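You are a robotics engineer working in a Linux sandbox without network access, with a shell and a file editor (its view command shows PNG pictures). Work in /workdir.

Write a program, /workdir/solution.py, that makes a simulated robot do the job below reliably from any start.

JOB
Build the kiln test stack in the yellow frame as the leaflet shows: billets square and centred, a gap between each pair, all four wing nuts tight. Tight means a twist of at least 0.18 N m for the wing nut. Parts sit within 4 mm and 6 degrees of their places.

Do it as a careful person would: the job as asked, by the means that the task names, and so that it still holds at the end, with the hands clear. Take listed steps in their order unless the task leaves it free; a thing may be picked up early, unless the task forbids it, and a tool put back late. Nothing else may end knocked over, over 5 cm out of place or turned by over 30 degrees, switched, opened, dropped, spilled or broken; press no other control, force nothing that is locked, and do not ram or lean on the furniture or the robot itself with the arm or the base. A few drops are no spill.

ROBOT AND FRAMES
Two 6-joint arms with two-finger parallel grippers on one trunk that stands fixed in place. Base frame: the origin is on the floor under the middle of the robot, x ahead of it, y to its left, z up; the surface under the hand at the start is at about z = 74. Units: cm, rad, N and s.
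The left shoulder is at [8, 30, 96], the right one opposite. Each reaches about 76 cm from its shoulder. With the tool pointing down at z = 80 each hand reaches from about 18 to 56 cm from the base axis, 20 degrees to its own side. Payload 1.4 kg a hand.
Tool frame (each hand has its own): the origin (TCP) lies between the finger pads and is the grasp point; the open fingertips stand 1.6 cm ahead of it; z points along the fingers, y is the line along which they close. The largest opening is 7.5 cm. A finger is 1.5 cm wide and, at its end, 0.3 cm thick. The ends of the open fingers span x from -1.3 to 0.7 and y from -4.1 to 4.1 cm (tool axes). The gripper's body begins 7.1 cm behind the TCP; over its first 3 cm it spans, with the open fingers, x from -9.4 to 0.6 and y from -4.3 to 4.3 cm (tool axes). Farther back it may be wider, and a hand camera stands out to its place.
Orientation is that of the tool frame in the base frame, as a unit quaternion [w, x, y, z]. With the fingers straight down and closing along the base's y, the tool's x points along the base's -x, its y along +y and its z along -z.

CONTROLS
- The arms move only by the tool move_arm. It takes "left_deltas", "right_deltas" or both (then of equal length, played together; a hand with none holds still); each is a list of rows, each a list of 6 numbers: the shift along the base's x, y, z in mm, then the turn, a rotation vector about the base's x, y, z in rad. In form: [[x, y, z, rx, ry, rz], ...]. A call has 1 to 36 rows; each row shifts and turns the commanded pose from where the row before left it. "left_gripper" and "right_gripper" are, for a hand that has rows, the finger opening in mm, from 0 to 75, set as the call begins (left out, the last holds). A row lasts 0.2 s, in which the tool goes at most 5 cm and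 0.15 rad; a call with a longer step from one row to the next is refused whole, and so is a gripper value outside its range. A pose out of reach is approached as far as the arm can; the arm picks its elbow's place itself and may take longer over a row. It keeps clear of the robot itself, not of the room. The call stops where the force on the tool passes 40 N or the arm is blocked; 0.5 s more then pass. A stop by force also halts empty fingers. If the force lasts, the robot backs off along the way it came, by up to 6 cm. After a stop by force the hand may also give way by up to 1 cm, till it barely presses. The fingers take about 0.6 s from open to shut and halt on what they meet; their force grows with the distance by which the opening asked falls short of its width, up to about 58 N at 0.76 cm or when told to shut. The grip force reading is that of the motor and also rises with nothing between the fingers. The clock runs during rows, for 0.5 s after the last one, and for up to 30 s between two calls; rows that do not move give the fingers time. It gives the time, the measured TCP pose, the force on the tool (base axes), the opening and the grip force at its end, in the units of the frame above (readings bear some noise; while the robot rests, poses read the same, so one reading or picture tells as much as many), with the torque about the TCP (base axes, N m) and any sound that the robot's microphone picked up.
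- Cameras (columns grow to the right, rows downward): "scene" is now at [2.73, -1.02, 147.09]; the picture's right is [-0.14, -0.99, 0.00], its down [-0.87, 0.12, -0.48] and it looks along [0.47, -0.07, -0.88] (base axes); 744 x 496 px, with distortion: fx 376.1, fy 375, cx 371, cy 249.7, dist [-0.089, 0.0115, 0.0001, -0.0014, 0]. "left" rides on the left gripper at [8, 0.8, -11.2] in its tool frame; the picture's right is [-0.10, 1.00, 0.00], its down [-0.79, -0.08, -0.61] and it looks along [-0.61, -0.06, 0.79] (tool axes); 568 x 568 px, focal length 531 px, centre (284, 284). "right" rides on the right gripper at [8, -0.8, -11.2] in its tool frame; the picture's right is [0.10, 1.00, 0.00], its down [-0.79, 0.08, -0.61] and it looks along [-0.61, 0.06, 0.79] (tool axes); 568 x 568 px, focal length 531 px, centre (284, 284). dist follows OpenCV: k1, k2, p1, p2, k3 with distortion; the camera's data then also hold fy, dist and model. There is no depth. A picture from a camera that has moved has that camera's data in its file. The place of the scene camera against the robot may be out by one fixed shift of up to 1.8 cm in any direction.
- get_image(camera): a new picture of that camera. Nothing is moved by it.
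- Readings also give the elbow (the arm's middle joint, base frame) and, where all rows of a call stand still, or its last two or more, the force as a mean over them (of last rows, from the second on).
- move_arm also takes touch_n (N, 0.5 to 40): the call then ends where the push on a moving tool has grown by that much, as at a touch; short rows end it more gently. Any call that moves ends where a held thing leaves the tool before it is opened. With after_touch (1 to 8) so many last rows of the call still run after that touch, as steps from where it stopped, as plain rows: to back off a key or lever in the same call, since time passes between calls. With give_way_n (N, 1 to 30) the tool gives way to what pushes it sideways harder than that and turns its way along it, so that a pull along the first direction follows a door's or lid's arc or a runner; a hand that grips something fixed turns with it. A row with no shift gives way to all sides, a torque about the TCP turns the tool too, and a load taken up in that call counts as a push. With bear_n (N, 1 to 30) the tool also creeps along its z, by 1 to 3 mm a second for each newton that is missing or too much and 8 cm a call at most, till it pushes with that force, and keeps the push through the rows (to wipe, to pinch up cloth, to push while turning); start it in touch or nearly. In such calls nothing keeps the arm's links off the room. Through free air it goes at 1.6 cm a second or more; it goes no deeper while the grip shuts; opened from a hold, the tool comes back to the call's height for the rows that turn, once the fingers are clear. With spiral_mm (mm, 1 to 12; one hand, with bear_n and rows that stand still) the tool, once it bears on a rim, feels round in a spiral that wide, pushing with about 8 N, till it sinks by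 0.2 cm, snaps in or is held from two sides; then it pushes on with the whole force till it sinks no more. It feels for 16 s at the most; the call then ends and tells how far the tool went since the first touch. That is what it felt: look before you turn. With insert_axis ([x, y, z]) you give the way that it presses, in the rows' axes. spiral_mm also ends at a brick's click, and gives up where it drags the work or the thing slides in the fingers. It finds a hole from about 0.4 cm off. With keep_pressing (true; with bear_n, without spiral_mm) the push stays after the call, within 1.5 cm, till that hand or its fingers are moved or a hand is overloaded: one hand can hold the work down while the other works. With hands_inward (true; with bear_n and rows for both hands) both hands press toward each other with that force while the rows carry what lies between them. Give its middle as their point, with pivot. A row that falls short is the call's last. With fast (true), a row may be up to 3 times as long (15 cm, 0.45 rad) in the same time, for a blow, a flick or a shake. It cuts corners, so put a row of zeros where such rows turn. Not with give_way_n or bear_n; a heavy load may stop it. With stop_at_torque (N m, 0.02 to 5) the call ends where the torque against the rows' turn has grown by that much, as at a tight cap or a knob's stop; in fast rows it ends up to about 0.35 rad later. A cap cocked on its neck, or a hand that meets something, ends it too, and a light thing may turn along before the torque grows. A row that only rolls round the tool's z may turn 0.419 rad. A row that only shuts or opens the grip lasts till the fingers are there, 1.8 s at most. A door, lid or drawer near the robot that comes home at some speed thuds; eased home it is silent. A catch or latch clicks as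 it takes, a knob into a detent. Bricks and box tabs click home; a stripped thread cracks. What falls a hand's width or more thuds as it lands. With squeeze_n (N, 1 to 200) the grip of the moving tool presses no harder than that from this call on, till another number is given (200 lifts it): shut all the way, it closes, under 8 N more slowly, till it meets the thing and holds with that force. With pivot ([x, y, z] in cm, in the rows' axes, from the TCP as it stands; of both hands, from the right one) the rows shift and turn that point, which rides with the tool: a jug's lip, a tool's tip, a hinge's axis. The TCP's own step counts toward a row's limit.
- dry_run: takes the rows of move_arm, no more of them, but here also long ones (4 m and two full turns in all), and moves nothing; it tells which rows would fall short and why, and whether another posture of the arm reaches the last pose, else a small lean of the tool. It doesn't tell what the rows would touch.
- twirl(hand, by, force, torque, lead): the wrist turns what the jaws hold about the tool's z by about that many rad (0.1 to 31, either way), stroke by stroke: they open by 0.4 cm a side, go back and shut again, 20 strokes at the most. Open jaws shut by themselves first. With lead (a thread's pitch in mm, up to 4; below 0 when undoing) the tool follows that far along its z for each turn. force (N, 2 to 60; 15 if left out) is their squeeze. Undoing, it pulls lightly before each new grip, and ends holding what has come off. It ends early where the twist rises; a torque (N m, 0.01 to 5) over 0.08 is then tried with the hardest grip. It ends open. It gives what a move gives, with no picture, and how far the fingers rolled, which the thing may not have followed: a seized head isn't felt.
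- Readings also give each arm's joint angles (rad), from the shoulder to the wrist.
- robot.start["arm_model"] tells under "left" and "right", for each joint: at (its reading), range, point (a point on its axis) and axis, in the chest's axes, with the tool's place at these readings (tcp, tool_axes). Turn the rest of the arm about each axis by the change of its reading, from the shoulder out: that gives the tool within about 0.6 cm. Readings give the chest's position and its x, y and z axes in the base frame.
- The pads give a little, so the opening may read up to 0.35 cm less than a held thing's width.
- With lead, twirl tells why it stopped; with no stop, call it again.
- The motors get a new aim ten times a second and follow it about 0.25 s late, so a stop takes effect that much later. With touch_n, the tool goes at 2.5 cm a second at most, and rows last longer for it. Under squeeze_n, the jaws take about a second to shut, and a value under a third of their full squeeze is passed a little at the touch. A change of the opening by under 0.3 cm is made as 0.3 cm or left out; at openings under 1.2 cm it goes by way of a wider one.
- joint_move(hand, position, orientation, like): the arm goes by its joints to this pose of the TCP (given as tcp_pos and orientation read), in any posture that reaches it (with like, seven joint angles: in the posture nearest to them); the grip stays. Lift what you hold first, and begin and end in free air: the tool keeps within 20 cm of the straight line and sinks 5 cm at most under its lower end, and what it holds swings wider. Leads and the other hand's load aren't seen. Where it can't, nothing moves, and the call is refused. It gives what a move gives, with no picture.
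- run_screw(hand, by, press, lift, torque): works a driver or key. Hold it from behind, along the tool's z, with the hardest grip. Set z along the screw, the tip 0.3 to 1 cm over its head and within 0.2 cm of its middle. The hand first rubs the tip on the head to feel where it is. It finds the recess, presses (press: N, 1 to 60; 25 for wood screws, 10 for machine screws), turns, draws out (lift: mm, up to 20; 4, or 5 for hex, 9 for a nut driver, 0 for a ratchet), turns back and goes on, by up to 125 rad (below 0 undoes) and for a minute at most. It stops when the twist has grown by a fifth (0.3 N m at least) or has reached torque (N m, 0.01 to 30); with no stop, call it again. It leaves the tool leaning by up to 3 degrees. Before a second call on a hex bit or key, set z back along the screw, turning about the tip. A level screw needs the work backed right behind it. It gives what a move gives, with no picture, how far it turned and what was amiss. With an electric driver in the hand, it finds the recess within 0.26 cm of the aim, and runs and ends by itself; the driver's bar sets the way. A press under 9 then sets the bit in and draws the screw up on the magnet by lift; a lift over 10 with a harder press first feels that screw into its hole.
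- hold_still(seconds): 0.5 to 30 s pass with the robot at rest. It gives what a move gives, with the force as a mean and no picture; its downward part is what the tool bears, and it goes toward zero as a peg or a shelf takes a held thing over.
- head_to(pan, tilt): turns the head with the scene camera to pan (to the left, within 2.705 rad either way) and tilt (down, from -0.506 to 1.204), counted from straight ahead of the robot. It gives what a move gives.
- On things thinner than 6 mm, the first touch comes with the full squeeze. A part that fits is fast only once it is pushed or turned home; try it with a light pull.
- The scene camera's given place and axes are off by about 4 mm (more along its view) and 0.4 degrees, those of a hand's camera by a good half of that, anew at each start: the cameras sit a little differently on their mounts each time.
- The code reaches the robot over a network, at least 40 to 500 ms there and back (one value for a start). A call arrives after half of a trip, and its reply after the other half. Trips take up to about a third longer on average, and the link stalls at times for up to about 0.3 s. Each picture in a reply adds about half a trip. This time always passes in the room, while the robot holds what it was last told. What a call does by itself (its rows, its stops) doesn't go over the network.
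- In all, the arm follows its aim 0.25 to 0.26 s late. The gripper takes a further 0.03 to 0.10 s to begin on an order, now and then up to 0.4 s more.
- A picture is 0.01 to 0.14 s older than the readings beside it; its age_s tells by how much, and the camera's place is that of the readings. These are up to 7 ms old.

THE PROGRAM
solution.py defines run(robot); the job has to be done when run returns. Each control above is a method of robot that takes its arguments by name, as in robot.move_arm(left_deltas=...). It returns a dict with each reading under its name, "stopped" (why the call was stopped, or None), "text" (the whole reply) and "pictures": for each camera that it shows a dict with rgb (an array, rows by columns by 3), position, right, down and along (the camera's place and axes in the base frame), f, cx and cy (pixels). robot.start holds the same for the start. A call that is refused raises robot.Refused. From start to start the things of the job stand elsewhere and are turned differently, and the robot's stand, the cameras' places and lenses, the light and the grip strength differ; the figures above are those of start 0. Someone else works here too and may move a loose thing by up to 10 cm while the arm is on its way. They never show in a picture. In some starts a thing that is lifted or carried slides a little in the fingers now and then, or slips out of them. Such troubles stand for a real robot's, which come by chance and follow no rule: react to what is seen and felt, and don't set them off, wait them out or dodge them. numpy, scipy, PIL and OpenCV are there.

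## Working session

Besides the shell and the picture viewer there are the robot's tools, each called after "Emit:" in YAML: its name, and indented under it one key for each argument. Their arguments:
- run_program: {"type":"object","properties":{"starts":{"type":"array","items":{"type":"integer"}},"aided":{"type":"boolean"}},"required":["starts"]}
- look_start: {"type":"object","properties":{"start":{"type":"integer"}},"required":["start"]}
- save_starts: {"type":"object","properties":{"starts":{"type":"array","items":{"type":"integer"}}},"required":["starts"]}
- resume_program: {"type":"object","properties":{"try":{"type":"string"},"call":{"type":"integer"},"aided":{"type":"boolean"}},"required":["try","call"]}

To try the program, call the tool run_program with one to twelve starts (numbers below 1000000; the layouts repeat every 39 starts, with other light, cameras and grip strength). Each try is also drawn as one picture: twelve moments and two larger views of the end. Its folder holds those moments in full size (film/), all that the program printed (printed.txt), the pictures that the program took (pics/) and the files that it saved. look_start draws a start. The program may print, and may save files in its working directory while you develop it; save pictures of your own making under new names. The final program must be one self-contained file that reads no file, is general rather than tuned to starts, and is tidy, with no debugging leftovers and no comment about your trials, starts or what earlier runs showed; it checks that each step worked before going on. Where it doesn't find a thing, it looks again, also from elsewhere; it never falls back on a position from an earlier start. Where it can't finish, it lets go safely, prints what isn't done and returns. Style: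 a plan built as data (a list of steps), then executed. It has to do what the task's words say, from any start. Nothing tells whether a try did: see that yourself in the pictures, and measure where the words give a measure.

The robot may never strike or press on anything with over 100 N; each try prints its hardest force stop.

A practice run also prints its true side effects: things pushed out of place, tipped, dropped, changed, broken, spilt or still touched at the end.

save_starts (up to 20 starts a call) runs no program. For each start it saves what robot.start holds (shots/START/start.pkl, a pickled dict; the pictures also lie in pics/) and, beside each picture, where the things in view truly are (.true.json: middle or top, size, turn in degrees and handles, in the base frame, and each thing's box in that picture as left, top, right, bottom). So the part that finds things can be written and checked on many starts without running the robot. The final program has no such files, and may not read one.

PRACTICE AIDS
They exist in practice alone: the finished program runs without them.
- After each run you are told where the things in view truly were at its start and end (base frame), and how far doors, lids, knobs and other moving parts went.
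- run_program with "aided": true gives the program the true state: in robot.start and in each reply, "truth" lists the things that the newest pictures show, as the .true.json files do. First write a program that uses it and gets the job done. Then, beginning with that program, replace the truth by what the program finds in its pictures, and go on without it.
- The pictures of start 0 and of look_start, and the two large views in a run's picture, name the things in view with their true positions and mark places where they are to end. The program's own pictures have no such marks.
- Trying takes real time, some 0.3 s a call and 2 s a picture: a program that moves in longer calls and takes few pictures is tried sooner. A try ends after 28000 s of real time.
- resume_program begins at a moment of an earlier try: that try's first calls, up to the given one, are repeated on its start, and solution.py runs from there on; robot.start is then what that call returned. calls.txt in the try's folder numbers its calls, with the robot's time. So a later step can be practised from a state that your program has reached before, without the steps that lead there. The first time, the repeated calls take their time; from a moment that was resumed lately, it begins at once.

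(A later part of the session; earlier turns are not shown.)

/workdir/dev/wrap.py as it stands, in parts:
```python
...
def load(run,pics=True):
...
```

```bash
cd /workdir; cat src/z_plan.py; cat src/g_scene.py; cat src/f_room.py
```

```text
# ---------------------------------------------------------------- after a setback

def put_back(room, arm):
    """Lays the held part down where it was taken from."""
    part = arm.held
    if room.frame.distance(part.T[:3, 3]) < 8:
        arm.line(raised(arm.tool(), max(0.5, TABLE + ROD_TOP + 3 - part.T[2, 3])))
    room.travel(arm, arm.solve(raised(arm.taken_at, HOVER - 1))[0])
    arm.line(raised(arm.taken_at, 0.1), 0.8)
    let_go(arm, part.T, HOVER)


def free_hands(room):
    """Empties the hands and draws them up from whatever they touch."""
    for arm in room.arms:
        part = arm.held
        if part and arm.opening < 0.3:
            room.forget(part)
            arm.held = part = None
        if part:
            arm.hold(part)
            put_back(room, arm)
        elif not arm.is_parked():
            arm.relax()
            if arm.opening > 0.1:
                arm.set_fingers(arm.opening + 1.0)
            arm.line(raised(arm.tool(), 4))


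def look_at(room, place, distance, choice):
    """Takes a hand's camera to one of the vantages of a place. Gives the arm, or None if none gets there."""
    options = vantages(room, place, distance)
    if options:
        arm, q = options[(room.setbacks - 1 + choice) % len(options)]
        room.go(arm, q, 7.5)
        return arm


def examine(room, part, views):
    """Finds out how a part lies that has turned up somewhere new, adding views from close by to the given ones."""
    for choice in range(2):
        arm = look_at(room, part.T[:3, 3], 33, choice)
        if not arm or not part.fallen and room.find_again(arm, part, 0.88):
            return
        views = [*views, room.look(arm)]
        support, found = locate(part, views, room.things(part))
        note("examined", part.kind, support, found.fallen, is_on_edge(found), found.T[:3, 3], np.degrees(tip_of(found.T)), view=views[-1], things=[found])
        if support > (0.87, 0.74)[choice]:
            room.parts[room.parts.index(part)] = found
            return
    if part.fallen:
        room.forget(part)


def search_frame(room):
    """Looks for a wing nut that has dropped on the stack or on the frame's plate, and makes sure from close by."""
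    top, plate = BAR_TOP - HEIGHT["bar"], TABLE + PLATE[2]
    for x, levels in ((0, (top, BAR_TOP)), (-ROD_X, (plate,)), (ROD_X, (plate,))):
        place = carry(room.frame.T, (x, 0, levels[0] - TABLE))
        arm = look_at(room, place, 27, 0)
        view = arm and room.look(arm)
        for level in levels if arm else ():
            nut = spot_nut(view, place, 11, room.things(), level)
            closer = nut and look_at(room, hub_of(nut), 21, 1)
            nut = closer and spot_nut(room.look(closer), hub_of(nut), 1.5, room.things(), level, 0.75)
            if nut:
                return room.parts.append(nut)


def look_around(room):
    """Finds the loose parts anew, with a hand's camera where the head's doesn't show them."""
    before = [part for part in room.parts if not part.fallen]
    nut_lost = room.missing("nut") and len(room.landmarks()) > 2
    views = room.survey()
    if nut_lost and (room.setbacks > 1 or any(room.frame.distance(place) < 10 for place in room.last_seen)):
        search_frame(room)
    behind = [carry(room.frame.T, (18, y, 0)) for y in (0, 14, -14)]
    for part in [part for part in room.parts if part.kind != "nut"]:
        if not any(old.kind == part.kind and norm(old.T[:3, 3] - part.T[:3, 3]) < 1.0 for old in before):
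            examine(room, part, views)
    for place in room.last_seen + behind:
        arm = any(map(room.missing, COUNTS)) and look_at(room, np.r_[place[:2], TABLE], 34, 0)
        if arm:
            view = room.look(arm)
            for part in room.search(view, [flat_guesses, fallen_guesses], place, 22, 0.68):
                examine(room, part, [view, *views])
            spots = TablePlan(view, room.things(), room.table).spots()
            room.parts += room.nuts_at([(score / 3, spot) for score, spot in spots if norm((spot - place)[:2]) < 18])
            note("searched", [kind for kind in COUNTS if room.missing(kind)], view=view, things=room.parts)


def recover(room):
    """Gets back to where a step can begin: hands empty, parts flat on the table, the top billets true."""
    free_hands(room)
    look_around(room)
    for _ in range(4):
        fallen = [part for part in room.parts if part.fallen]
        if fallen:
            part = max(fallen, key=lambda part: part.T[2, 3])
            lay_flat(room, part)
            if part not in room.parts:
                look_around(room)
    height = max((part.T[2, 3] for part in room.parts if part.placed), default=0)
    if room.top_billets and height < room.top_billets[1][2, 3] + 0.5:
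        true_up(room, *room.top_billets)


# ---------------------------------------------------------------- the plan

BILLET_X = 3.7
CREEP = {"red": 0.0, "green": 0.04, "blue": 0.1}    # tightening draws the billets this far toward the bar that is clamped first
ATTEMPTS = 10
SETBACKS = Trouble, ValueError, IndexError      # the last two where a picture leaves nothing to reckon with


def get_ready(room, kind):
    room.survey()
    for arm in room.arms:
        room.calibrate(arm)


def clear_hands(room, kind):
    for arm in room.arms:
        room.park(arm)


def make_plan():
    """The leaflet's steps: what each is, its action, the kind of part, and places in the frame's own axes."""
    plan, level = [("find the parts", get_ready, None, [])], RAIL[2]
    for kind in ("red", "sticker", "green", "sticker", "blue", "bar"):
        z = level + HEIGHT[kind] / 2
        level += HEIGHT[kind]
        if kind in ("sticker", "bar"):
            plan += [("thread on a " + kind, stack_part, kind, [flat(0, side * ROD_Y, z)]) for side in (1, -1)]
        else:
            places = [flat(side * BILLET_X, CREEP[kind], z, np.pi / 2) for side in (1, -1)]
            plan += [("lay a %s billet" % kind, stack_part, kind, [place]) for place in places]
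            plan += [("true up the %s billets" % kind, true_up, kind, places)]
    rods = [flat(x * ROD_X, y * ROD_Y, ROD_TOP) for y in (1, -1) for x in (1, -1)]
    for rod in rods:
        plan += [("set on a wing nut", bring_nut, "nut", [rod]), ("run down a wing nut", run_down, "nut", [rod])]
    plan += [("tighten a wing nut", tighten, "nut", [rod]) for rod in rods[::-1]]
    return plan + [("clear the hands", clear_hands, None, [])]


def carry_out(room, name, action, kind, places):
    """Does one step of the plan, with new attempts after setbacks. Tells whether it is done."""
    for room.setbacks in range(ATTEMPTS):
        try:
            if room.setbacks:
                recover(room)
            action(room, kind, *[room.frame.T @ place for place in places])
            return True
        except (*SETBACKS, room.robot.Refused) as trouble:
            print("%s: %s" % (name, trouble))
            note("TROUBLE", name, trouble)
            isinstance(trouble, Trouble) or __import__("traceback").print_exc(-3, __import__("sys").stdout)  # DEV
    return False


def give_up(room, steps):
    for _ in range(3):
        try:
            free_hands(room)
            clear_hands(room, None)
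            break
        except (*SETBACKS, room.robot.Refused) as trouble:
            print("letting go:", trouble)
    print("Not done: %s, and the %d steps after it." % (steps[0][0], len(steps) - 1))


def run(robot):
    room, plan = Room(robot), make_plan()
    for index, step in enumerate(plan):
        if not carry_out(room, *step):
            return give_up(room, plan[index:])
    print("The stack is built and its four wing nuts are tight.")
# ---------------------------------------------------------------- the room

COUNTS = {"red": 2, "green": 2, "blue": 2, "sticker": 4, "bar": 2, "nut": 4}


class Room:
    """What is known of the things, kept up to date from the cameras. The frame is the datum."""

    def __init__(self, robot):
        self.robot = robot
        self.arms = [Arm(robot, side) for side in ("left", "right")]
        self.frame = self.leaflet = self.table = None
        self.parts = []
        self.blanks = []        # spots that were tried in vain
        self.last_seen = []     # where the part that was missed last had been
        self.top_billets = None     # the kind and places of the pair that was trued up last
        self.setbacks = 0       # failed attempts at the present step
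        self.random = np.random.default_rng(0)
        self.scene_error = np.zeros(6)
        self.head, self.turned = robot.start["head pan, tilt"], 0.0

    def things(self, *but):
        known = [self.frame, self.leaflet, *self.parts]
        return [thing for thing in known if thing and thing not in but]

    def landmarks(self):
        """What a hand's camera goes by: the frame, and the clamp bars once they hide it."""
        return [self.frame] + [part for part in self.parts if part.kind == "bar" and part.placed]

    def loose(self, kind):
        return [part for part in self.parts if part.kind == kind and not part.placed]

    def placed_at(self, kind, goal):
        near = [part for part in self.parts if part.kind == kind and part.placed and norm(part.T[:3, 3] - goal[:3, 3]) < 2.5]
        return near[0] if near else None

    def missing(self, kind):
        return max(0, COUNTS[kind] - sum(part.kind == kind for part in self.parts))

    def forget(self, part):
        self.parts.remove(part)
        self.last_seen = [part.T[:3, 3]]

    def dismiss(self, part):
        self.forget(part)
        self.blanks.append(part.T[:3, 3])

    def variety(self, count=None):
        """Chance costs that grow with the setbacks, so that a step is tried in other ways."""
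        return self.random.uniform(0, 0.8 * min(self.setbacks, 5), count)

    # ---- moving among the things

    def go(self, arm, goal, opening=None):
        """Takes an arm to a posture by a free way, with the other one parked."""
        for other in self.arms:
            if other is not arm:
                self.park(other)
        self.travel(arm, goal, opening)

    def travel(self, arm, goal, opening=None):
        widest = max(arm.opening, opening or 0)
        for margin in (1.8, 0.9, 0.4):
            way = route(arm, goal, self.things(arm.held), margin, widest)
            if way:
                return check(arm.glide(way, opening=opening), "the arm was stopped on its way")
        raise Trouble("no free way for the arm")

    def park(self, arm):
        if not arm.is_parked():
            self.travel(arm, PARKED)

    # ---- the scene camera

    def scene(self, turned=0.0):
        """A view from the head with the arms out of the way, its pose put right by the frame."""
        for arm in self.arms:
            self.park(arm)
        if turned != self.turned:
            self.robot.head_to(pan=self.head[0] + turned, tilt=self.head[1])
            self.turned = turned
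        view = View(self.robot.get_image(camera="scene")["pictures"]["scene"])
        given = view.T
        view.T = nudged(given, self.scene_error)
        for arm in self.arms:
            arm.hide_in(view)
        view.paint(view.hidden, np.array(list(itertools.product(*np.linspace(*PLATFORM, 9).T[:2], [PLATFORM[1][2]]))))
        if self.frame:
            frame, free = self.frame, {view: spread(0.3, 0.004)}
        else:
            _, x, y, yaw = candidates(view, "frame", TABLE + 1, (42, 0, 40), 1, np.arange(-0.8, 0.81, 0.1))[0]
            frame = Thing("frame", flat(x, y, TABLE, yaw))
            free = {frame: sliding(frame, 1.5, 1.5, 0.08), view: spread((0, 0, 0.8), 0.007)}
        fit = Fit([view], [frame], free, self.parts, spacing=3).search().refine()
        note("scene", fit.support())
        if fit.support()[0] > 0.5:
            self.frame, self.scene_error = frame, twist_between(given, view.T)
        else:
            view.T = nudged(given, self.scene_error)
        return view

    def in_sight(self, view, part):
        points = carry(part.T, part_spheres(part)[:, :3])
        shown = view.shows(points, 8)
        for thing in self.things(part):
            shown &= ~thing.covers(view.T[:3, 3], points, 0.3)
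        return shown.mean() > 0.7

    def survey(self):
        """Finds the parts on the table anew, turning the head where some don't show. Gives the views."""
        views, known = [], [hub_of(nut) for nut in self.loose("nut")]

        def nuts():
            spots = [spot for view in views for spot in TablePlan(view, self.things(), self.table).spots()]
            return self.nuts_at([(score * (1 + 2 * any(norm(place - old) < 1.5 for old in known)), place) for score, place in spots])

        for turned in (0, 0.45, -0.45):
            view = self.scene(turned)
            if not turned:
                self.parts = [part for part in self.parts if not ((part.fallen or lies_low(part.T)) and self.in_sight(view, part))]
            if self.frame:
                views.append(view)
                self.leaflet = self.leaflet or find_leaflet(view, self.frame)
                self.table = self.table or TablePlan(view, self.things())
                self.search(view, [flat_guesses], self.frame.T[:3, 3] + 10 * X, 70, 0.6)
                if sum(map(self.missing, COUNTS)) == len(nuts()):
                    break
        check(views, "the frame isn't in sight")
        for view in views if self.setbacks else ():
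            self.search(view, [fallen_guesses], (self.last_seen + [self.frame.T[:3, 3]])[0], 35, 0.62)
        self.parts += nuts()
        note("survey", [(p.kind, p.T[:2, 3].round(1), round(np.degrees(yaw_of(p.T)))) for p in self.parts if not p.placed], view=view, things=self.parts)
        return views

    def search(self, view, guessers, place, radius, needed):
        """Adds the missing long parts that a view shows around a place with the needed support, and gives them."""
        before = self.parts
        guesses = [guess for kind in COUNTS if kind != "nut" and self.missing(kind) for guesser in guessers
                   for guess in guesser(view, kind, 7 if radius > 10 else 2, self.things(), (*place[:2], radius))]
        for _, support, part in sorted(guesses, key=lambda guess: -guess[0]):
            on_table = self.table.on_table(carry(part.T, [(-9, 0, 0), (0, 0, 0), (9, 0, 0)]), -1 if support > 0.78 else 2).sum() >= 2
            vague = [nut for nut in self.parts if nut.shape is NUT_ANY_WAY]
            plausible = support > needed and on_table and self.missing(part.kind) and not has_other_paint(view, part)
            if plausible and not overlaps(part, self.things(*vague)):
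                self.parts = [other for other in self.parts if not (other in vague and overlaps(part, [other]))] + [part]
        return [part for part in self.parts if part not in before]

    def nuts_at(self, spots):
        nuts = []
        spots = [(score * 0.35 ** sum(norm((place - blank)[:2]) < 2.5 for blank in self.blanks), place) for score, place in spots]
        for score, place in sorted(spots, key=lambda spot: -spot[0]):
            apart = all(thing.distance(place) > 0.6 for thing in self.things() + nuts)
            near = min(norm((place - arm.points[0])[:2]) for arm in self.arms) < 66
            if score > 1.3 * 0.75 ** self.setbacks and apart and near and len(nuts) < self.missing("nut"):
                nuts.append(Thing("nut", flat(*place[:2], TABLE), NUT_ANY_WAY))
        return nuts

    def oversee(self, parts):
        """Measures from the head where parts lie on the stack. Tells whether they all show."""
        view, found = self.scene(), True
        for part in parts:
            before = part.T
            fit = Fit([view], [part], {part: sliding(part, 0.5, 0.3, 0.02)}, self.things(), spacing=2).search().refine()
            note("overseen", part.kind, fit.support(), twist_between(before, part.T), view=view, things=[self.frame, part])
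            if fit.support()[0] < 0.5:
                part.T, found = before, False
        return found

    # ---- the hand cameras

    def calibrate(self, arm, count=6):
        """Looks at the frame from the postures that tell most about the arm's errors, till enough views agree."""
        random = np.random.default_rng(1)
        tools = []
        for yaw, pitch, roll, z, dx, dy in random.uniform((-0.6, -0.2, -0.3, 97, -4, -4), (1.9, 0.55, 0.3, 101, 4, 4), (300, 6)):
            R = turn(-Z * arm.sign * yaw) @ turn(-Y * pitch) @ turn(X * roll) @ DOWN
            eye, sight = R @ arm.mount[:3, 3], R @ SIGHT
            aim = self.frame.T[:3, 3] + (dx, dy, 4)
            tools.append(pose(aim + sight * (z + eye[2] - aim[2]) / sight[2] - eye, R))
        Q, reached = arm.solve(tools)
        Q = Q[reached & (Q[:, 2] > STRAIGHT_ELBOW) & (arm_clearance(arm, Q, self.things()) > 2.9) & (arm.tool(Q)[:, 0, 3] > 20)][:40]
        jacobians = [arm.camera_jacobian(q) for q in Q]
        good = 0
        for _ in range(3 * count):
            gains = [np.linalg.slogdet(J @ arm.doubt @ J.T + spread(0.08, 0.003))[1] for J in jacobians]
            best = int(np.argmax(gains - 0.8 * np.linalg.norm(Q - arm.q, axis=1) - 9 * (np.abs(Q - arm.q).max(1) < 0.1)))
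            self.go(arm, Q[best], (4.0, 7.5, 1.5)[good % 3])
            view = arm.look()
            if good < 3:
                arm.find_fingertips(view)
            good += arm.fit(view, [self.frame], {}, self.parts, 0.7, good < 3)
            if arm.surprise > 20:
                arm.reset_calibration()
                good = 0
            if good == count:
                return
        raise Trouble("the %s hand's camera doesn't make out the frame" % arm.side)

    def look(self, arm):
        """A view from the hand, its pose put right by the frame where that shows."""
        view = arm.look()
        if sum(len(Edges(view, thing, self.things()).points) for thing in self.landmarks()) > 80:
            arm.fit(view, self.landmarks(), {}, self.parts)
        if arm.held:
            arm.held.T = arm.tool() @ arm.grip
        return view

    def find_again(self, arm, part, needed=0.65):
        """Measures a part that rests on a level support. Tells whether it is about where it was."""
        view = self.look(arm)
        if part.kind == "nut":
            doubt = sliding(part, 0.3, 0.3, 0.1) + rocking(part)
        elif part.fallen:
            doubt = tumbling(part, view.T[:3, 3], 0.25)
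        else:
            doubt = sliding(part, 0.8, 0.5, 0.04) + spread((0, 0, 0.3), 0.01) * (is_strip(part) and not lies_low(part.T))
        found = arm.fit(view, [part], {part: doubt}, self.things(), needed) and not has_other_paint(view, part)
        note("found", part.kind, found, part.T[:3, 3], np.degrees(yaw_of(part.T)), view=view, things=[self.frame, part])
        return found

    def confirm(self, arm, part):
        if not self.find_again(arm, part):
            self.dismiss(part)
            raise Trouble("the %s isn't where it was" % part.kind)

    def see_held(self, arm):
        """Measures how the held part sits in the fingers, unless they hide it."""
        if is_pinch(arm.held, inverse(arm.grip)):
            return
        view, part = self.look(arm), arm.held
        expected, results = part.T, []
        closing = arm.tool()[:3, 1]
        ahead = unit(np.cross(closing, Z))
        axes = np.kron(np.eye(2), np.array([ahead, closing, np.cross(ahead, closing)]).T)
        skew = spinning(part, 0.12) * (part.kind == "nut")
        for along, up, angle, starts, handicap in ((0.18, 0.18, 0.04, 1, 0), (0.25, 0.6, 0.2, 6, 0.03), (2.0, 0.3, 0.1, 6, 0.17)):
            part.T = expected
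            prior = axes @ spread((along, 0.06, up), (0.02, angle, 0.015)) @ axes.T + skew
            fit = Fit([view], [part], {part: prior}, self.things(), spacing=6).best(starts, 0.8)
            note("held", part.kind, fit.support(), axes.T @ twist_between(expected, part.T), view=view, things=[self.frame, part])
            results.append((fit.support()[0] - handicap, fit.support()[0], part.T))
            if results[-1][0] > 0.75:
                break
        _, support, seen = max(results, key=lambda result: result[0])
        part.T = seen if support > 0.58 else expected
        check(support > 0.58, "the %s doesn't show in the fingers" % part.kind)
        arm.hold(part)


# ---------------------------------------------------------------- keeping clear

PLATFORM = (-9, -44, 80), (14.2, 44, 89.6)
# The robot's platform and mast, with the distance that its controller keeps from them.
BODY = Thing("body", pose(), Shape(boxes=[((-11, -45.5, 76), (17.05, 45.5, 89.6)), ((-9, -8, 80), (7, 8, 160))]))


def part_spheres(thing):
    """Spheres that fill a part, in its own frame."""
    if thing.kind == "nut":
        return np.array([(0, 0, 0.7, 0.9), (-1.4, 0, 1.5, 0.7), (1.4, 0, 1.5, 0.7)])
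    half = thing.shape.boxes[0, 1]
    radius = half.min()
    across = np.linspace(-1, 1, 3 if half[1:].max() > 2 else 2)[:, None] * (half[1:] - radius)
    return np.array([(x, y, z, radius) for x in np.linspace(-1, 1, 15) * (half[0] - 0.7 * radius) for y, z in across])


def clearance(middles, radii, things, table=True):
    """The least gap between each set of spheres and the things."""
    gap = (middles[..., 2] - radii - TABLE).min(-1) if table else np.full(middles.shape[:-2], 10.0)
    low, high = middles.reshape(-1, 3).min(0) - 8, middles.reshape(-1, 3).max(0) + 8
    for thing in things:
        solids = thing.shape.solids
        corners = carry(thing.T, list(itertools.product(*zip(solids[:, 0].min(0), solids[:, 1].max(0)))))
        if (corners.max(0) > low).all() and (corners.min(0) < high).all():
            reach = radii[:, None] + 3
            near = ((middles > corners.min(0) - reach) & (middles < corners.max(0) + reach)).all(-1)
            gaps = np.full(near.shape, 3.0)
            gaps[near] = thing.distance(middles[near]) - np.broadcast_to(radii, near.shape)[near]
            gap = np.minimum(gap, gaps.min(-1))
    return np.minimum(gap, 3.0)


def arm_clearance(arm, Q, things, opening=None, load=None, table=True):
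    """The least gap of the arm at each posture; load is a part and its pose in the tool."""
    local = hand_spheres(arm.opening if opening is None else opening)
    if load:
        spheres = part_spheres(load[0])
        local = np.vstack([local, np.c_[carry(load[1], spheres[:, :3]), spheres[:, 3]]])
    body_gap = clearance(*arm.spheres(Q, local, true=False), [BODY], table=False)
    return np.minimum(clearance(*arm.spheres(Q, local), things, table), np.maximum(body_gap, 4 * body_gap - 1.2))


def route(arm, goal, things, margin=1.8, opening=None):
    """Postures through which the arm gets to the goal clear of all things, or None."""
    load = (arm.held, arm.grip) if arm.held else None

    def gaps(Q):
        return arm_clearance(arm, Q, things, opening, load)

    ends = np.array([arm.q, goal])
    end_gaps, end_places = gaps(ends), arm.tool(ends)[:, :3, 3]

    def free(a, b):
        Q = a + (b - a) * np.linspace(0, 1, int(np.abs(b - a).max() / 0.03) + 3)[:, None]
        travel = np.linalg.norm(arm.tool(Q)[:, None, :3, 3] - end_places, axis=2)
        needed = np.minimum(margin, (end_gaps - 0.15 + margin / 12 * travel).min(1))
        return all((gaps(Q[i::3]) >= needed[i::3]).all() for i in (1, 2, 0))

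    if free(*ends):
        return [goal]
    random = np.random.default_rng(0)
    share = random.uniform(-0.1, 1.1, (500, 1))
    stops = ends[0] + (ends[1] - ends[0]) * np.clip(share + random.normal(0, 0.15, (500, 6)), 0, 1)
    stops += random.normal((0, -0.6, 0, -0.5, 0, 0), (0.6, 0.7, 0.8, 0.7, 0.3, 0.6), (500, 6)) * random.uniform(0.1, 0.7, (500, 1))
    lifted, reached = arm.solve([raised(T, up) for T in arm.tool(ends) for up in (3, 6, 10, 14)], np.repeat(ends, 4, 0))
    stops = np.clip(np.vstack([stops, lifted[reached]]), *arm.limits.T)
    T = arm.tool(stops)
    stops = stops[(stops[:, 2] > STRAIGHT_ELBOW) & (T[:, 2, 2] < -0.45) & (T[:, 2, 3] < 108) & (gaps(stops) > margin)]

    def length(a, b):
        return np.linalg.norm((a - b) * (1, 1, 0.8, 0.6, 0.5, 0.4), axis=-1)

    stops = stops[np.argsort(length(stops, ends[0]) + length(stops, ends[1]))][:150]
    leaving, arriving = [], []
    for stop in stops:
        leaves, arrives = free(ends[0], stop), free(stop, goal)
        if leaves and arrives:
            return [stop, goal]
        pairs = [(stop, other) for other in arriving[:4]] if leaves else [(other, stop) for other in leaving[:4]] if arrives else []
        for a, b in pairs:
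            if free(a, b):
                return [a, b, goal]
        if leaves or arrives:
            (leaving if leaves else arriving).append(stop)
    return None
```

```bash
cd /workdir; cat dev/runner.py; cat dev/nt.sh; cat dev/ed.py; grep -h "touch" runs/044_start222/calls.txt | head -20
```

```text
"""dev only: runs the plan with notes and checkpoints"""
import pickle,os,sys,time,traceback
import numpy as np, cv2
import kiln as K
from wrap import Logged
from dbg import draw
def fmt(v):
    if isinstance(v,(float,np.floating)): return '%.2f'%v
    if isinstance(v,np.ndarray):
        if v.shape==(6,): return '['+' '.join('%.2f'%x for x in v[:3])+' | '+' '.join('%.1f'%np.degrees(x) for x in v[3:])+']'
        return '['+' '.join('%.2f'%x for x in v.ravel())+']'
    if isinstance(v,(list,tuple)): return '('+' '.join(fmt(x) for x in v)+')'
    return str(v)
class P(pickle.Pickler):
    def persistent_id(s,o):
        if isinstance(o,Logged): return 'robot'
        if isinstance(o,K.Shape):
            for k,v in K.SHAPES.items():
                if v is o: return 'shape:'+k
            if o is K.NUT_ANY_WAY: return 'NUT_ANY_WAY'
            for k,v in K.ON_EDGE.items():
                if v is o: return 'edge:'+k
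def restore(path,robot):
    class U(pickle.Unpickler):
        def persistent_load(s,i): return robot if i=='robot' else K.SHAPES[i[6:]] if i.startswith('shape:') else K.ON_EDGE[i[5:]] if i.startswith('edge:') else getattr(K,i)
    return U(open(path,'rb')).load()
def setup(robot):
    robot=Logged(robot); f=open('notes.txt','w'); os.makedirs('ov',exist_ok=True); cnt=[0]
    def note(*v,view=None,things=(),**k):
        s='%d '%robot.n+' '.join(fmt(x) for x in v)
        if view is not None:
            cnt[0]+=1; cv2.imwrite('ov/%03d.jpg'%cnt[0],draw(view,[t for t in things if t],text=f'{cnt[0]} #{robot.n} {v[0]}')); s+=f' <{cnt[0]}>'
        print(s,file=f,flush=True)
    K.note=note
    return robot
def checkpoint(room,name):
    P(open(f'ck_{name}.pkl','wb')).dump(room); K.note('CHECKPOINT',name,'call',room.robot.n,'t',max(a.reply.get('time',0) for a in room.arms))
def resume(robot,run,name):
    import glob
    return restore(glob.glob(f'/workdir/runs/{run}*')[0]+f'/ck_{name}.pkl',robot)
_resume=resume
def resume(robot,run,name):
    room=_resume(robot,run,name)
    if room.leaflet and not hasattr(room.leaflet.shape,'hulls'): room.leaflet.shape=K.Shape(boxes=room.leaflet.shape.boxes)
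    return room
_resume2=resume
def resume(robot,run,name):
    room=_resume2(robot,run,name)
    if not hasattr(room,'blanks'): room.blanks=[]
    for a in room.arms:
        if not hasattr(a,'torque'): a.torque=np.zeros(3)
    return room
def full(robot,run=None,ck=None,stop=None,fix=None):
    import resource
    cv2.setNumThreads(1)
    robot=setup(robot)
    room=resume(robot,run,ck) if run else K.Room(robot)
    if fix: fix(room)
    plan=K.make_plan()
    try:
        for i in range(int(ck)+1 if run else 0,stop or len(plan)):
            K.note('STEP',i,plan[i][0])
            if not K.carry_out(room,*plan[i]):
                K.give_up(room,plan[i:]); break
            if i in (13,15,23,24,25,26,28): audit(room,i)
            checkpoint(room,i)
        else: print('done')
    except Exception:
        print(traceback.format_exc()[-900:])
    print('cpu %.0f s, mem %.0f MB'%(time.process_time(),resource.getrusage(resource.RUSAGE_SELF).ru_maxrss/1024))
_resume3=resume
def resume(robot,run,name):
    room=_resume3(robot,run,name)
    if not hasattr(room,'top_billets'): room.top_billets=None
    for p in room.parts+[room.frame,room.leaflet]:
        if not hasattr(p,'fallen'): p.fallen=False
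    for a in room.arms:
        if not hasattr(a,'surprise'): a.surprise=0
    return room
def audit(room,i):
    import copy
    F=room.frame.T
    ps=sorted([p for p in room.parts if p.placed and p.kind in('blue','bar')],key=lambda p:(p.kind,round(p.T[0,3]/3),p.T[1,3]))
    keep=[p.T for p in ps]
    n=K.note; K.note=lambda *a,**k:None
    try: ok=room.oversee(ps)
    finally: K.note=n
    K.note('AUDIT',i,ok,*[np.r_[K.carry(K.inverse(F),p.T[:3,3])[:2],np.degrees(K.wrapped(K.yaw_of(p.T)-K.yaw_of(F),np.pi/2))] for p in ps])
    for p,T in zip(ps,keep): p.T=T
#!/bin/bash
# nt.sh RUN from to
awk -v a=$2 -v b=$3 '$1>=a && $1<=b' /workdir/runs/$1*/notes.txt | grep -v -E "^[0-9]+ (candidate|scene|settle|fit|turned|on rod) " | cut -c1-${4:-170}
def sub(f,a,b,n=1):
    f='/workdir/src/'+f+'.py'
    s=open(f).read(); assert s.count(a)>=1,(f,a); open(f,'w').write(s.replace(a,b) if n==0 else s.replace(a,b,n))
```

```bash
cd /workdir; grep -n -E "TROUBLE|sticks" runs/044_start222/notes.txt | head; grep -n -E " down " runs/044_start222/notes.txt | cut -c1-150 | head -30; cat dev/wrap.py | head -60; cat dev/rp.py
```

```text
145:126 TROUBLE thread on a sticker the sticker sticks on the rods
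438:403 TROUBLE set on a wing nut the nut slipped out of the fingers
564:560 TROUBLE set on a wing nut the nut slipped out of the fingers
58:43 down [0.11 0.10 0.04 | 0.2 -0.1 0.0] [-2.90 -2.00 -1.20]
79:64 down [-0.05 -0.02 0.04 | -0.1 0.1 -0.3] [-0.10 1.00 -1.70]
112:91 down [-0.07 -0.03 0.10 | 0.3 0.4 -0.1] [0.50 0.30 0.50]
133:109 down [-0.07 0.10 8.97 | -1.5 -1.8 -0.2] [-0.10 0.50 0.40]
135:112 down [0.05 0.11 8.99 | -2.7 -3.5 0.1] [-1.40 0.20 0.00]
137:115 down [0.21 0.14 9.04 | -2.3 -5.1 0.0] [-1.00 -0.30 -0.10]
139:118 down [0.18 0.13 9.01 | -1.6 -5.4 -0.0] [0.80 -0.50 0.20]
141:121 down [0.18 0.10 9.03 | -0.3 -5.9 -0.3] [-0.90 -0.10 0.00]
143:124 down [0.24 0.17 9.11 | 0.6 -6.9 0.0] [0.20 0.50 -0.30]
188:153 down [-0.17 0.08 0.17 | 0.0 0.0 -0.0] [-0.60 -0.30 -0.50]
209:172 down [0.15 0.18 0.12 | 0.3 -0.2 -0.2] [-0.20 0.00 1.20]
228:190 down [0.04 -0.10 0.03 | -0.3 0.1 0.0] [-2.50 0.70 2.30]
247:213 down [-0.04 -0.11 0.10 | -0.1 -0.2 -0.1] [0.50 0.10 0.80]
279:234 down [-0.04 0.03 0.08 | 0.2 0.1 0.2] [0.60 0.70 1.10]
299:255 down [-0.02 -0.05 0.45 | -0.2 -0.2 -0.0] [0.10 0.20 -0.40]
316:275 down [-0.06 0.00 -0.01 | 0.0 0.1 -0.0] [0.80 -0.30 4.40]
333:300 down [-0.07 -0.16 0.03 | -0.2 -0.2 -0.2] [-0.10 0.00 0.00]
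364:326 down [-0.15 0.05 0.33 | -0.0 0.1 0.3] [0.50 -0.30 -1.30]
389:344 down [0.27 0.05 0.78 | -0.4 -1.2 -0.1] [-4.30 -0.40 4.40]
410:372 down [0.09 0.09 1.20 | -0.2 -1.1 -0.0] [-5.00 -0.60 7.30]
429:392 set down [-0.09 0.10 0.02 | 0.3 -0.2 -2.3] [-0.70 0.30 2.10]
471:441 STEP 17 run down a wing nut
555:548 set down [-0.08 -0.05 -0.10 | -0.6 0.3 -0.2] [-0.20 -0.10 -0.30]
587:584 STEP 19 run down a wing nut
640:647 STEP 21 run down a wing nut
679:701 set down [0.08 -0.15 -0.03 | 0.2 -2.0 9.9] [-1.40 3.00 4.10]
711:739 STEP 23 run down a wing nut
"""dev only: logs the calls of a run"""
import pickle,os,re,sys,json,glob,copy,time
import numpy as np, cv2
def strip(r):
    r=dict(r)
    if r.get('pictures'): r['pictures']={c:{k:v for k,v in p.items() if k!='rgb'} for c,p in r['pictures'].items()}
    return r
class Logged:
    def __init__(s,robot):
        s.robot=robot; s.start=robot.start; s.Refused=robot.Refused; s.n=0
        s.number=int(re.search(r'start(\d+)',os.getcwd()).group(1))
        s.f=open('log.pkl','wb'); pickle.dump(robot.start,s.f); s.f.flush()
    def __getattr__(s,name):
        if name.startswith('__'): raise AttributeError(name)
        def call(**k):
            t=time.time(); r=getattr(s.robot,name)(**k); s.n+=1
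            pickle.dump((s.n,name,k,strip(r),time.time()-t),s.f); s.f.flush()
            return r
        return call
def load(run,pics=True):
    if not os.path.isdir(run): run=sorted(glob.glob(f'/workdir/runs/{run}*'))[0]
    f=open(run+'/log.pkl','rb'); start=pickle.load(f); L=[]
    while True:
        try: L.append(pickle.load(f))
        except EOFError: break
    files={}
    for c in('scene','left','right'): files[c]=sorted(glob.glob(run+f'/pics/*_{c}.png'),key=lambda x:int(os.path.basename(x).split('_')[0]))
    for c in files:
        ps=[r['pictures'][c] for n,name,k,r,t in L if c in (r.get('pictures') or {})]
        for p,x in zip(ps[::-1],files[c][::-1]): p['file']=x
    return start,L
def with_rgb(p):
    return {**p,'rgb':cv2.imread(p['file'])[...,::-1].copy()}
class End(Exception): pass
class Replay(Logged):
    """feeds a run's replies back, from a call on"""
    def __init__(s,run,n=0):
        s.start,s.L=load(run); s.n=n; s.Refused=KeyError
    def __getattr__(s,name):
        if name.startswith('__'): raise AttributeError(name)
        def call(**k):
            if s.n>=len(s.L): raise End(f'end of log at {name}')
            n,nm,kk,r,t=s.L[s.n]
            if nm!=name: raise End(f'diverged at {n}: {name} for {nm}')
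            s.n+=1; r=dict(r)
            if r.get('pictures'): r['pictures']={c:with_rgb(p) for c,p in r['pictures'].items()}
            return r
        return call
"""replays a run from a checkpoint: rp.go(run, ck, hook)"""
from dbg import *
from wrap import *
import runner as R, re
def go(run,ck,hook=None,notes=False,until=10**9):
    d=glob.glob(f'/workdir/runs/{run}*')[0]
    n=int(re.search(r'CHECKPOINT %s call (\d+)'%ck,open(d+'/notes.txt').read()).group(1)) if ck is not None else 0
    rb=Replay(d,n); rb.L=rb.L[:until]
    room=R.restore(d+f'/ck_{ck}.pkl',rb) if ck is not None else K.Room(rb)
    if notes: K.note=lambda *v,**k: print(rb.n,' '.join(R.fmt(x) for x in v)[:150])
    if hook: hook(room,rb)
    try:
        for step in K.make_plan()[(ck+1 if ck is not None else 0):]:
            if not K.carry_out(room,*step): break
    except End as e: print(e)
    return room
```

```bash
cd /workdir/dev; cat > /tmp/t.py <<'E'
from wrap import *
s,L=load('044_start222')
for n,name,k,r,t in L[104:126]:
    if name=='move_arm':
        rows=np.array(k.get('left_deltas') or k.get('right_deltas')); side='left' if 'left_deltas' in k else 'right'
        print(n,side,len(rows),rows.sum(0).round(2),{a:b for a,b in k.items() if 'deltas' not in a},r[side+'_tcp_pos'],r[side+'_force'],r['stopped'])
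        if r['stopped'] and n<110: print(r['text'][:600])
E
python /tmp/t.py 2>&1 || PYTHONPATH=. python /tmp/t.py; bash nt.sh 044_start222 96 126
```

```text
Traceback (most recent call last):
  File "/tmp/t.py", line 1, in <module>
    from wrap import *
ModuleNotFoundError: No module named 'wrap'
96 found sticker True [62.75 33.42 74.80] 55.80 <22>
99 closed 2.10 [-1.60 -0.30 -0.10]
101 held sticker (0.93 179) [-0.16 -0.01 -0.03 | 0.2 -0.4 -0.0] <23>
103 held sticker (0.89 175) [-0.02 -0.00 0.01 | 0.0 0.1 0.1] <24>
106 held sticker (0.84 165) [-0.00 -0.00 0.00 | -0.0 0.0 -0.0] <25>
107 dipped [0.08 0.01 -0.76 | 0.5 0.1 0.1] [-0.30 -0.50 -1.40]
108 held sticker (0.88 174) [-0.00 0.00 -0.00 | -0.0 -0.0 0.0] <26>
108 heights [-0.75 -0.77] [0.08 0.01 -0.76 | 0.4 0.1 0.2]
109 down [-0.07 0.10 8.97 | -1.5 -1.8 -0.2] [-0.10 0.50 0.40]
111 held sticker (0.88 166) [-0.01 0.01 -0.06 | 0.0 2.1 0.3] <27>
112 down [0.05 0.11 8.99 | -2.7 -3.5 0.1] [-1.40 0.20 0.00]
114 held sticker (0.87 167) [-0.01 0.00 -0.10 | -0.0 3.6 0.1] <28>
115 down [0.21 0.14 9.04 | -2.3 -5.1 0.0] [-1.00 -0.30 -0.10]
117 held sticker (0.89 175) [-0.03 0.00 -0.15 | -0.0 5.0 0.1] <29>
118 down [0.18 0.13 9.01 | -1.6 -5.4 -0.0] [0.80 -0.50 0.20]
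120 held sticker (0.81 157) [-0.03 -0.00 -0.16 | 0.0 5.6 -0.1] <30>
121 down [0.18 0.10 9.03 | -0.3 -5.9 -0.3] [-0.90 -0.10 0.00]
123 held sticker (0.86 149) [-0.04 0.05 -0.11 | 0.0 5.8 0.2] <31>
124 down [0.24 0.17 9.11 | 0.6 -6.9 0.0] [0.20 0.50 -0.30]
126 held sticker (0.82 122) [-0.01 0.01 -0.48 | -0.3 8.2 -0.0] <32>
126 TROUBLE thread on a sticker the sticker sticks on the rodsTraceback (most recent call last):
  File "/tmp/t.py", line 1, in <module>
    from wrap import *
  File "/workdir/dev/wrap.py", line 3, in <module>
    import numpy as np, cv2
ModuleNotFoundError: No module named 'cv2'
```

```bash
cd /workdir/dev; PYTHONPATH=.:$PYTHONPATH python /tmp/t.py
```

```text
105 left 1 [ 2.43  2.59 -6.53  0.02 -0.01  0.01] {} [36.04, -6.69, 92.97] [-0.4, 0.7, -0.6] None
107 left 11 [ -0.82   1.11 -14.62   0.03   0.02  -0.  ] {} [36.05, -6.67, 91.64] [-0.3, -0.5, -1.4] None
109 left 13 [-3.56e+00 -3.18e+00 -9.90e+01 -2.00e-02  0.00e+00 -0.00e+00] {'touch_n': 22} [35.85, -6.58, 90.56] [-0.1, 0.5, 0.4] stopped in row 9 (left hand): the force on the tool changed by as much as was asked; the commanded pose now lies on the row's line, as far along as the tool got
time: 267.8
left_tcp_pos: [35.85, -6.58, 90.56]
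left_orientation: [0.215, 0.005, 0.977, -0.009]
left_force: [-0.1, 0.5, 0.4]
left_ft_torque: [0.05, 0.07, -0.03]
left_width: 2.1
left_finger_force: 59.0
left_joint angles: [0.934, 0.651, 0.0, 1.255, 0.953, 1.902, 0.876]
left_elbow: [16.7, 15.5, 117.0]
right_tcp_pos: [7.8, -54.27, 98.24]
right_orientation: [0.0, 0.683, 0.731, -0.001]
right_force: [-0.9, 0.2, 0.0]
right_ft_torque: [-0.01, 0.02, 0.0]
right_width: 6.16
right_finger_force: 0.1
right_joint angles: [-1.497, 0.056, 0.0, 1.759, 1.325, 1.573, 0.005]
right_elbow: [6.3, -33.48, 122.39]
left 
110 left 1 [ 1.7   2.26 30.65 -0.04 -0.04 -0.  ] {} [35.95, -6.51, 92.34] [-1.0, 0.7, -0.6] None
112 left 14 [-2.7000e+00 -1.9700e+00 -1.1245e+02  7.0000e-02  2.0000e-02  0.0000e+00] {'touch_n': 22} [35.94, -6.58, 90.46] [-1.4, 0.2, 0.0] stopped in row 11 (left hand): the force on the tool changed by as much as was asked; the commanded pose now lies on the row's line, as far along as the tool got
113 left 1 [ 1.440e+00 -5.000e-02  2.028e+01 -2.000e-02 -5.000e-02 -0.000e+00] {} [35.97, -6.64, 91.27] [-0.2, -1.0, -1.2] None
115 left 13 [-3.5400e+00 -9.6000e-01 -1.0235e+02  6.0000e-02  2.0000e-02  0.0000e+00] {'touch_n': 22} [36.05, -6.56, 90.37] [-1.0, -0.3, -0.1] stopped in row 10 (left hand): the force on the tool changed by as much as was asked; the commanded pose now lies on the row's line, as far along as the tool got
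116 left 1 [ 2.710e+00  9.100e-01  2.365e+01 -1.000e-02 -8.000e-02 -0.000e+00] {} [36.04, -6.54, 91.47] [-0.3, -1.1, -0.7] None
118 left 13 [-6.0400e+00 -3.3900e+00 -1.0559e+02  5.0000e-02  6.0000e-02  0.0000e+00] {'touch_n': 22} [36.02, -6.6, 90.25] [0.8, -0.5, 0.2] stopped in row 10 (left hand): the force on the tool changed by as much as was asked; the commanded pose now lies on the row's line, as far along as the tool got
119 left 1 [ 2.730e+00  4.200e-01  1.599e+01  1.000e-02 -7.000e-02  0.000e+00] {} [36.07, -6.61, 90.63] [0.4, -2.1, -0.1] None
121 left 13 [-6.500e+00 -2.690e+00 -9.817e+01  3.000e-02  5.000e-02 -0.000e+00] {'touch_n': 22} [36.0, -6.65, 90.19] [-0.9, -0.1, 0.0] stopped in row 9 (left hand): the force on the tool changed by as much as was asked; the commanded pose now lies on the row's line, as far along as the tool got
122 left 1 [ 1.570e+00 -3.900e-01  2.109e+01  1.000e-02 -9.000e-02 -0.000e+00] {} [36.0, -6.74, 90.81] [0.5, -0.6, -0.8] None
124 left 13 [-2.7900e+00  5.0000e-01 -1.0168e+02 -1.0000e-02  6.0000e-02  1.0000e-02] {'touch_n': 22} [36.07, -6.67, 90.06] [0.2, 0.5, -0.3] stopped in row 9 (left hand): the force on the tool changed by as much as was asked; the commanded pose now lies on the row's line, as far along as the tool got
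125 left 1 [ 1.55 -0.52 26.59 -0.   -0.1  -0.  ] {} [36.01, -6.77, 91.07] [-0.4, -0.9, -2.1] None
```

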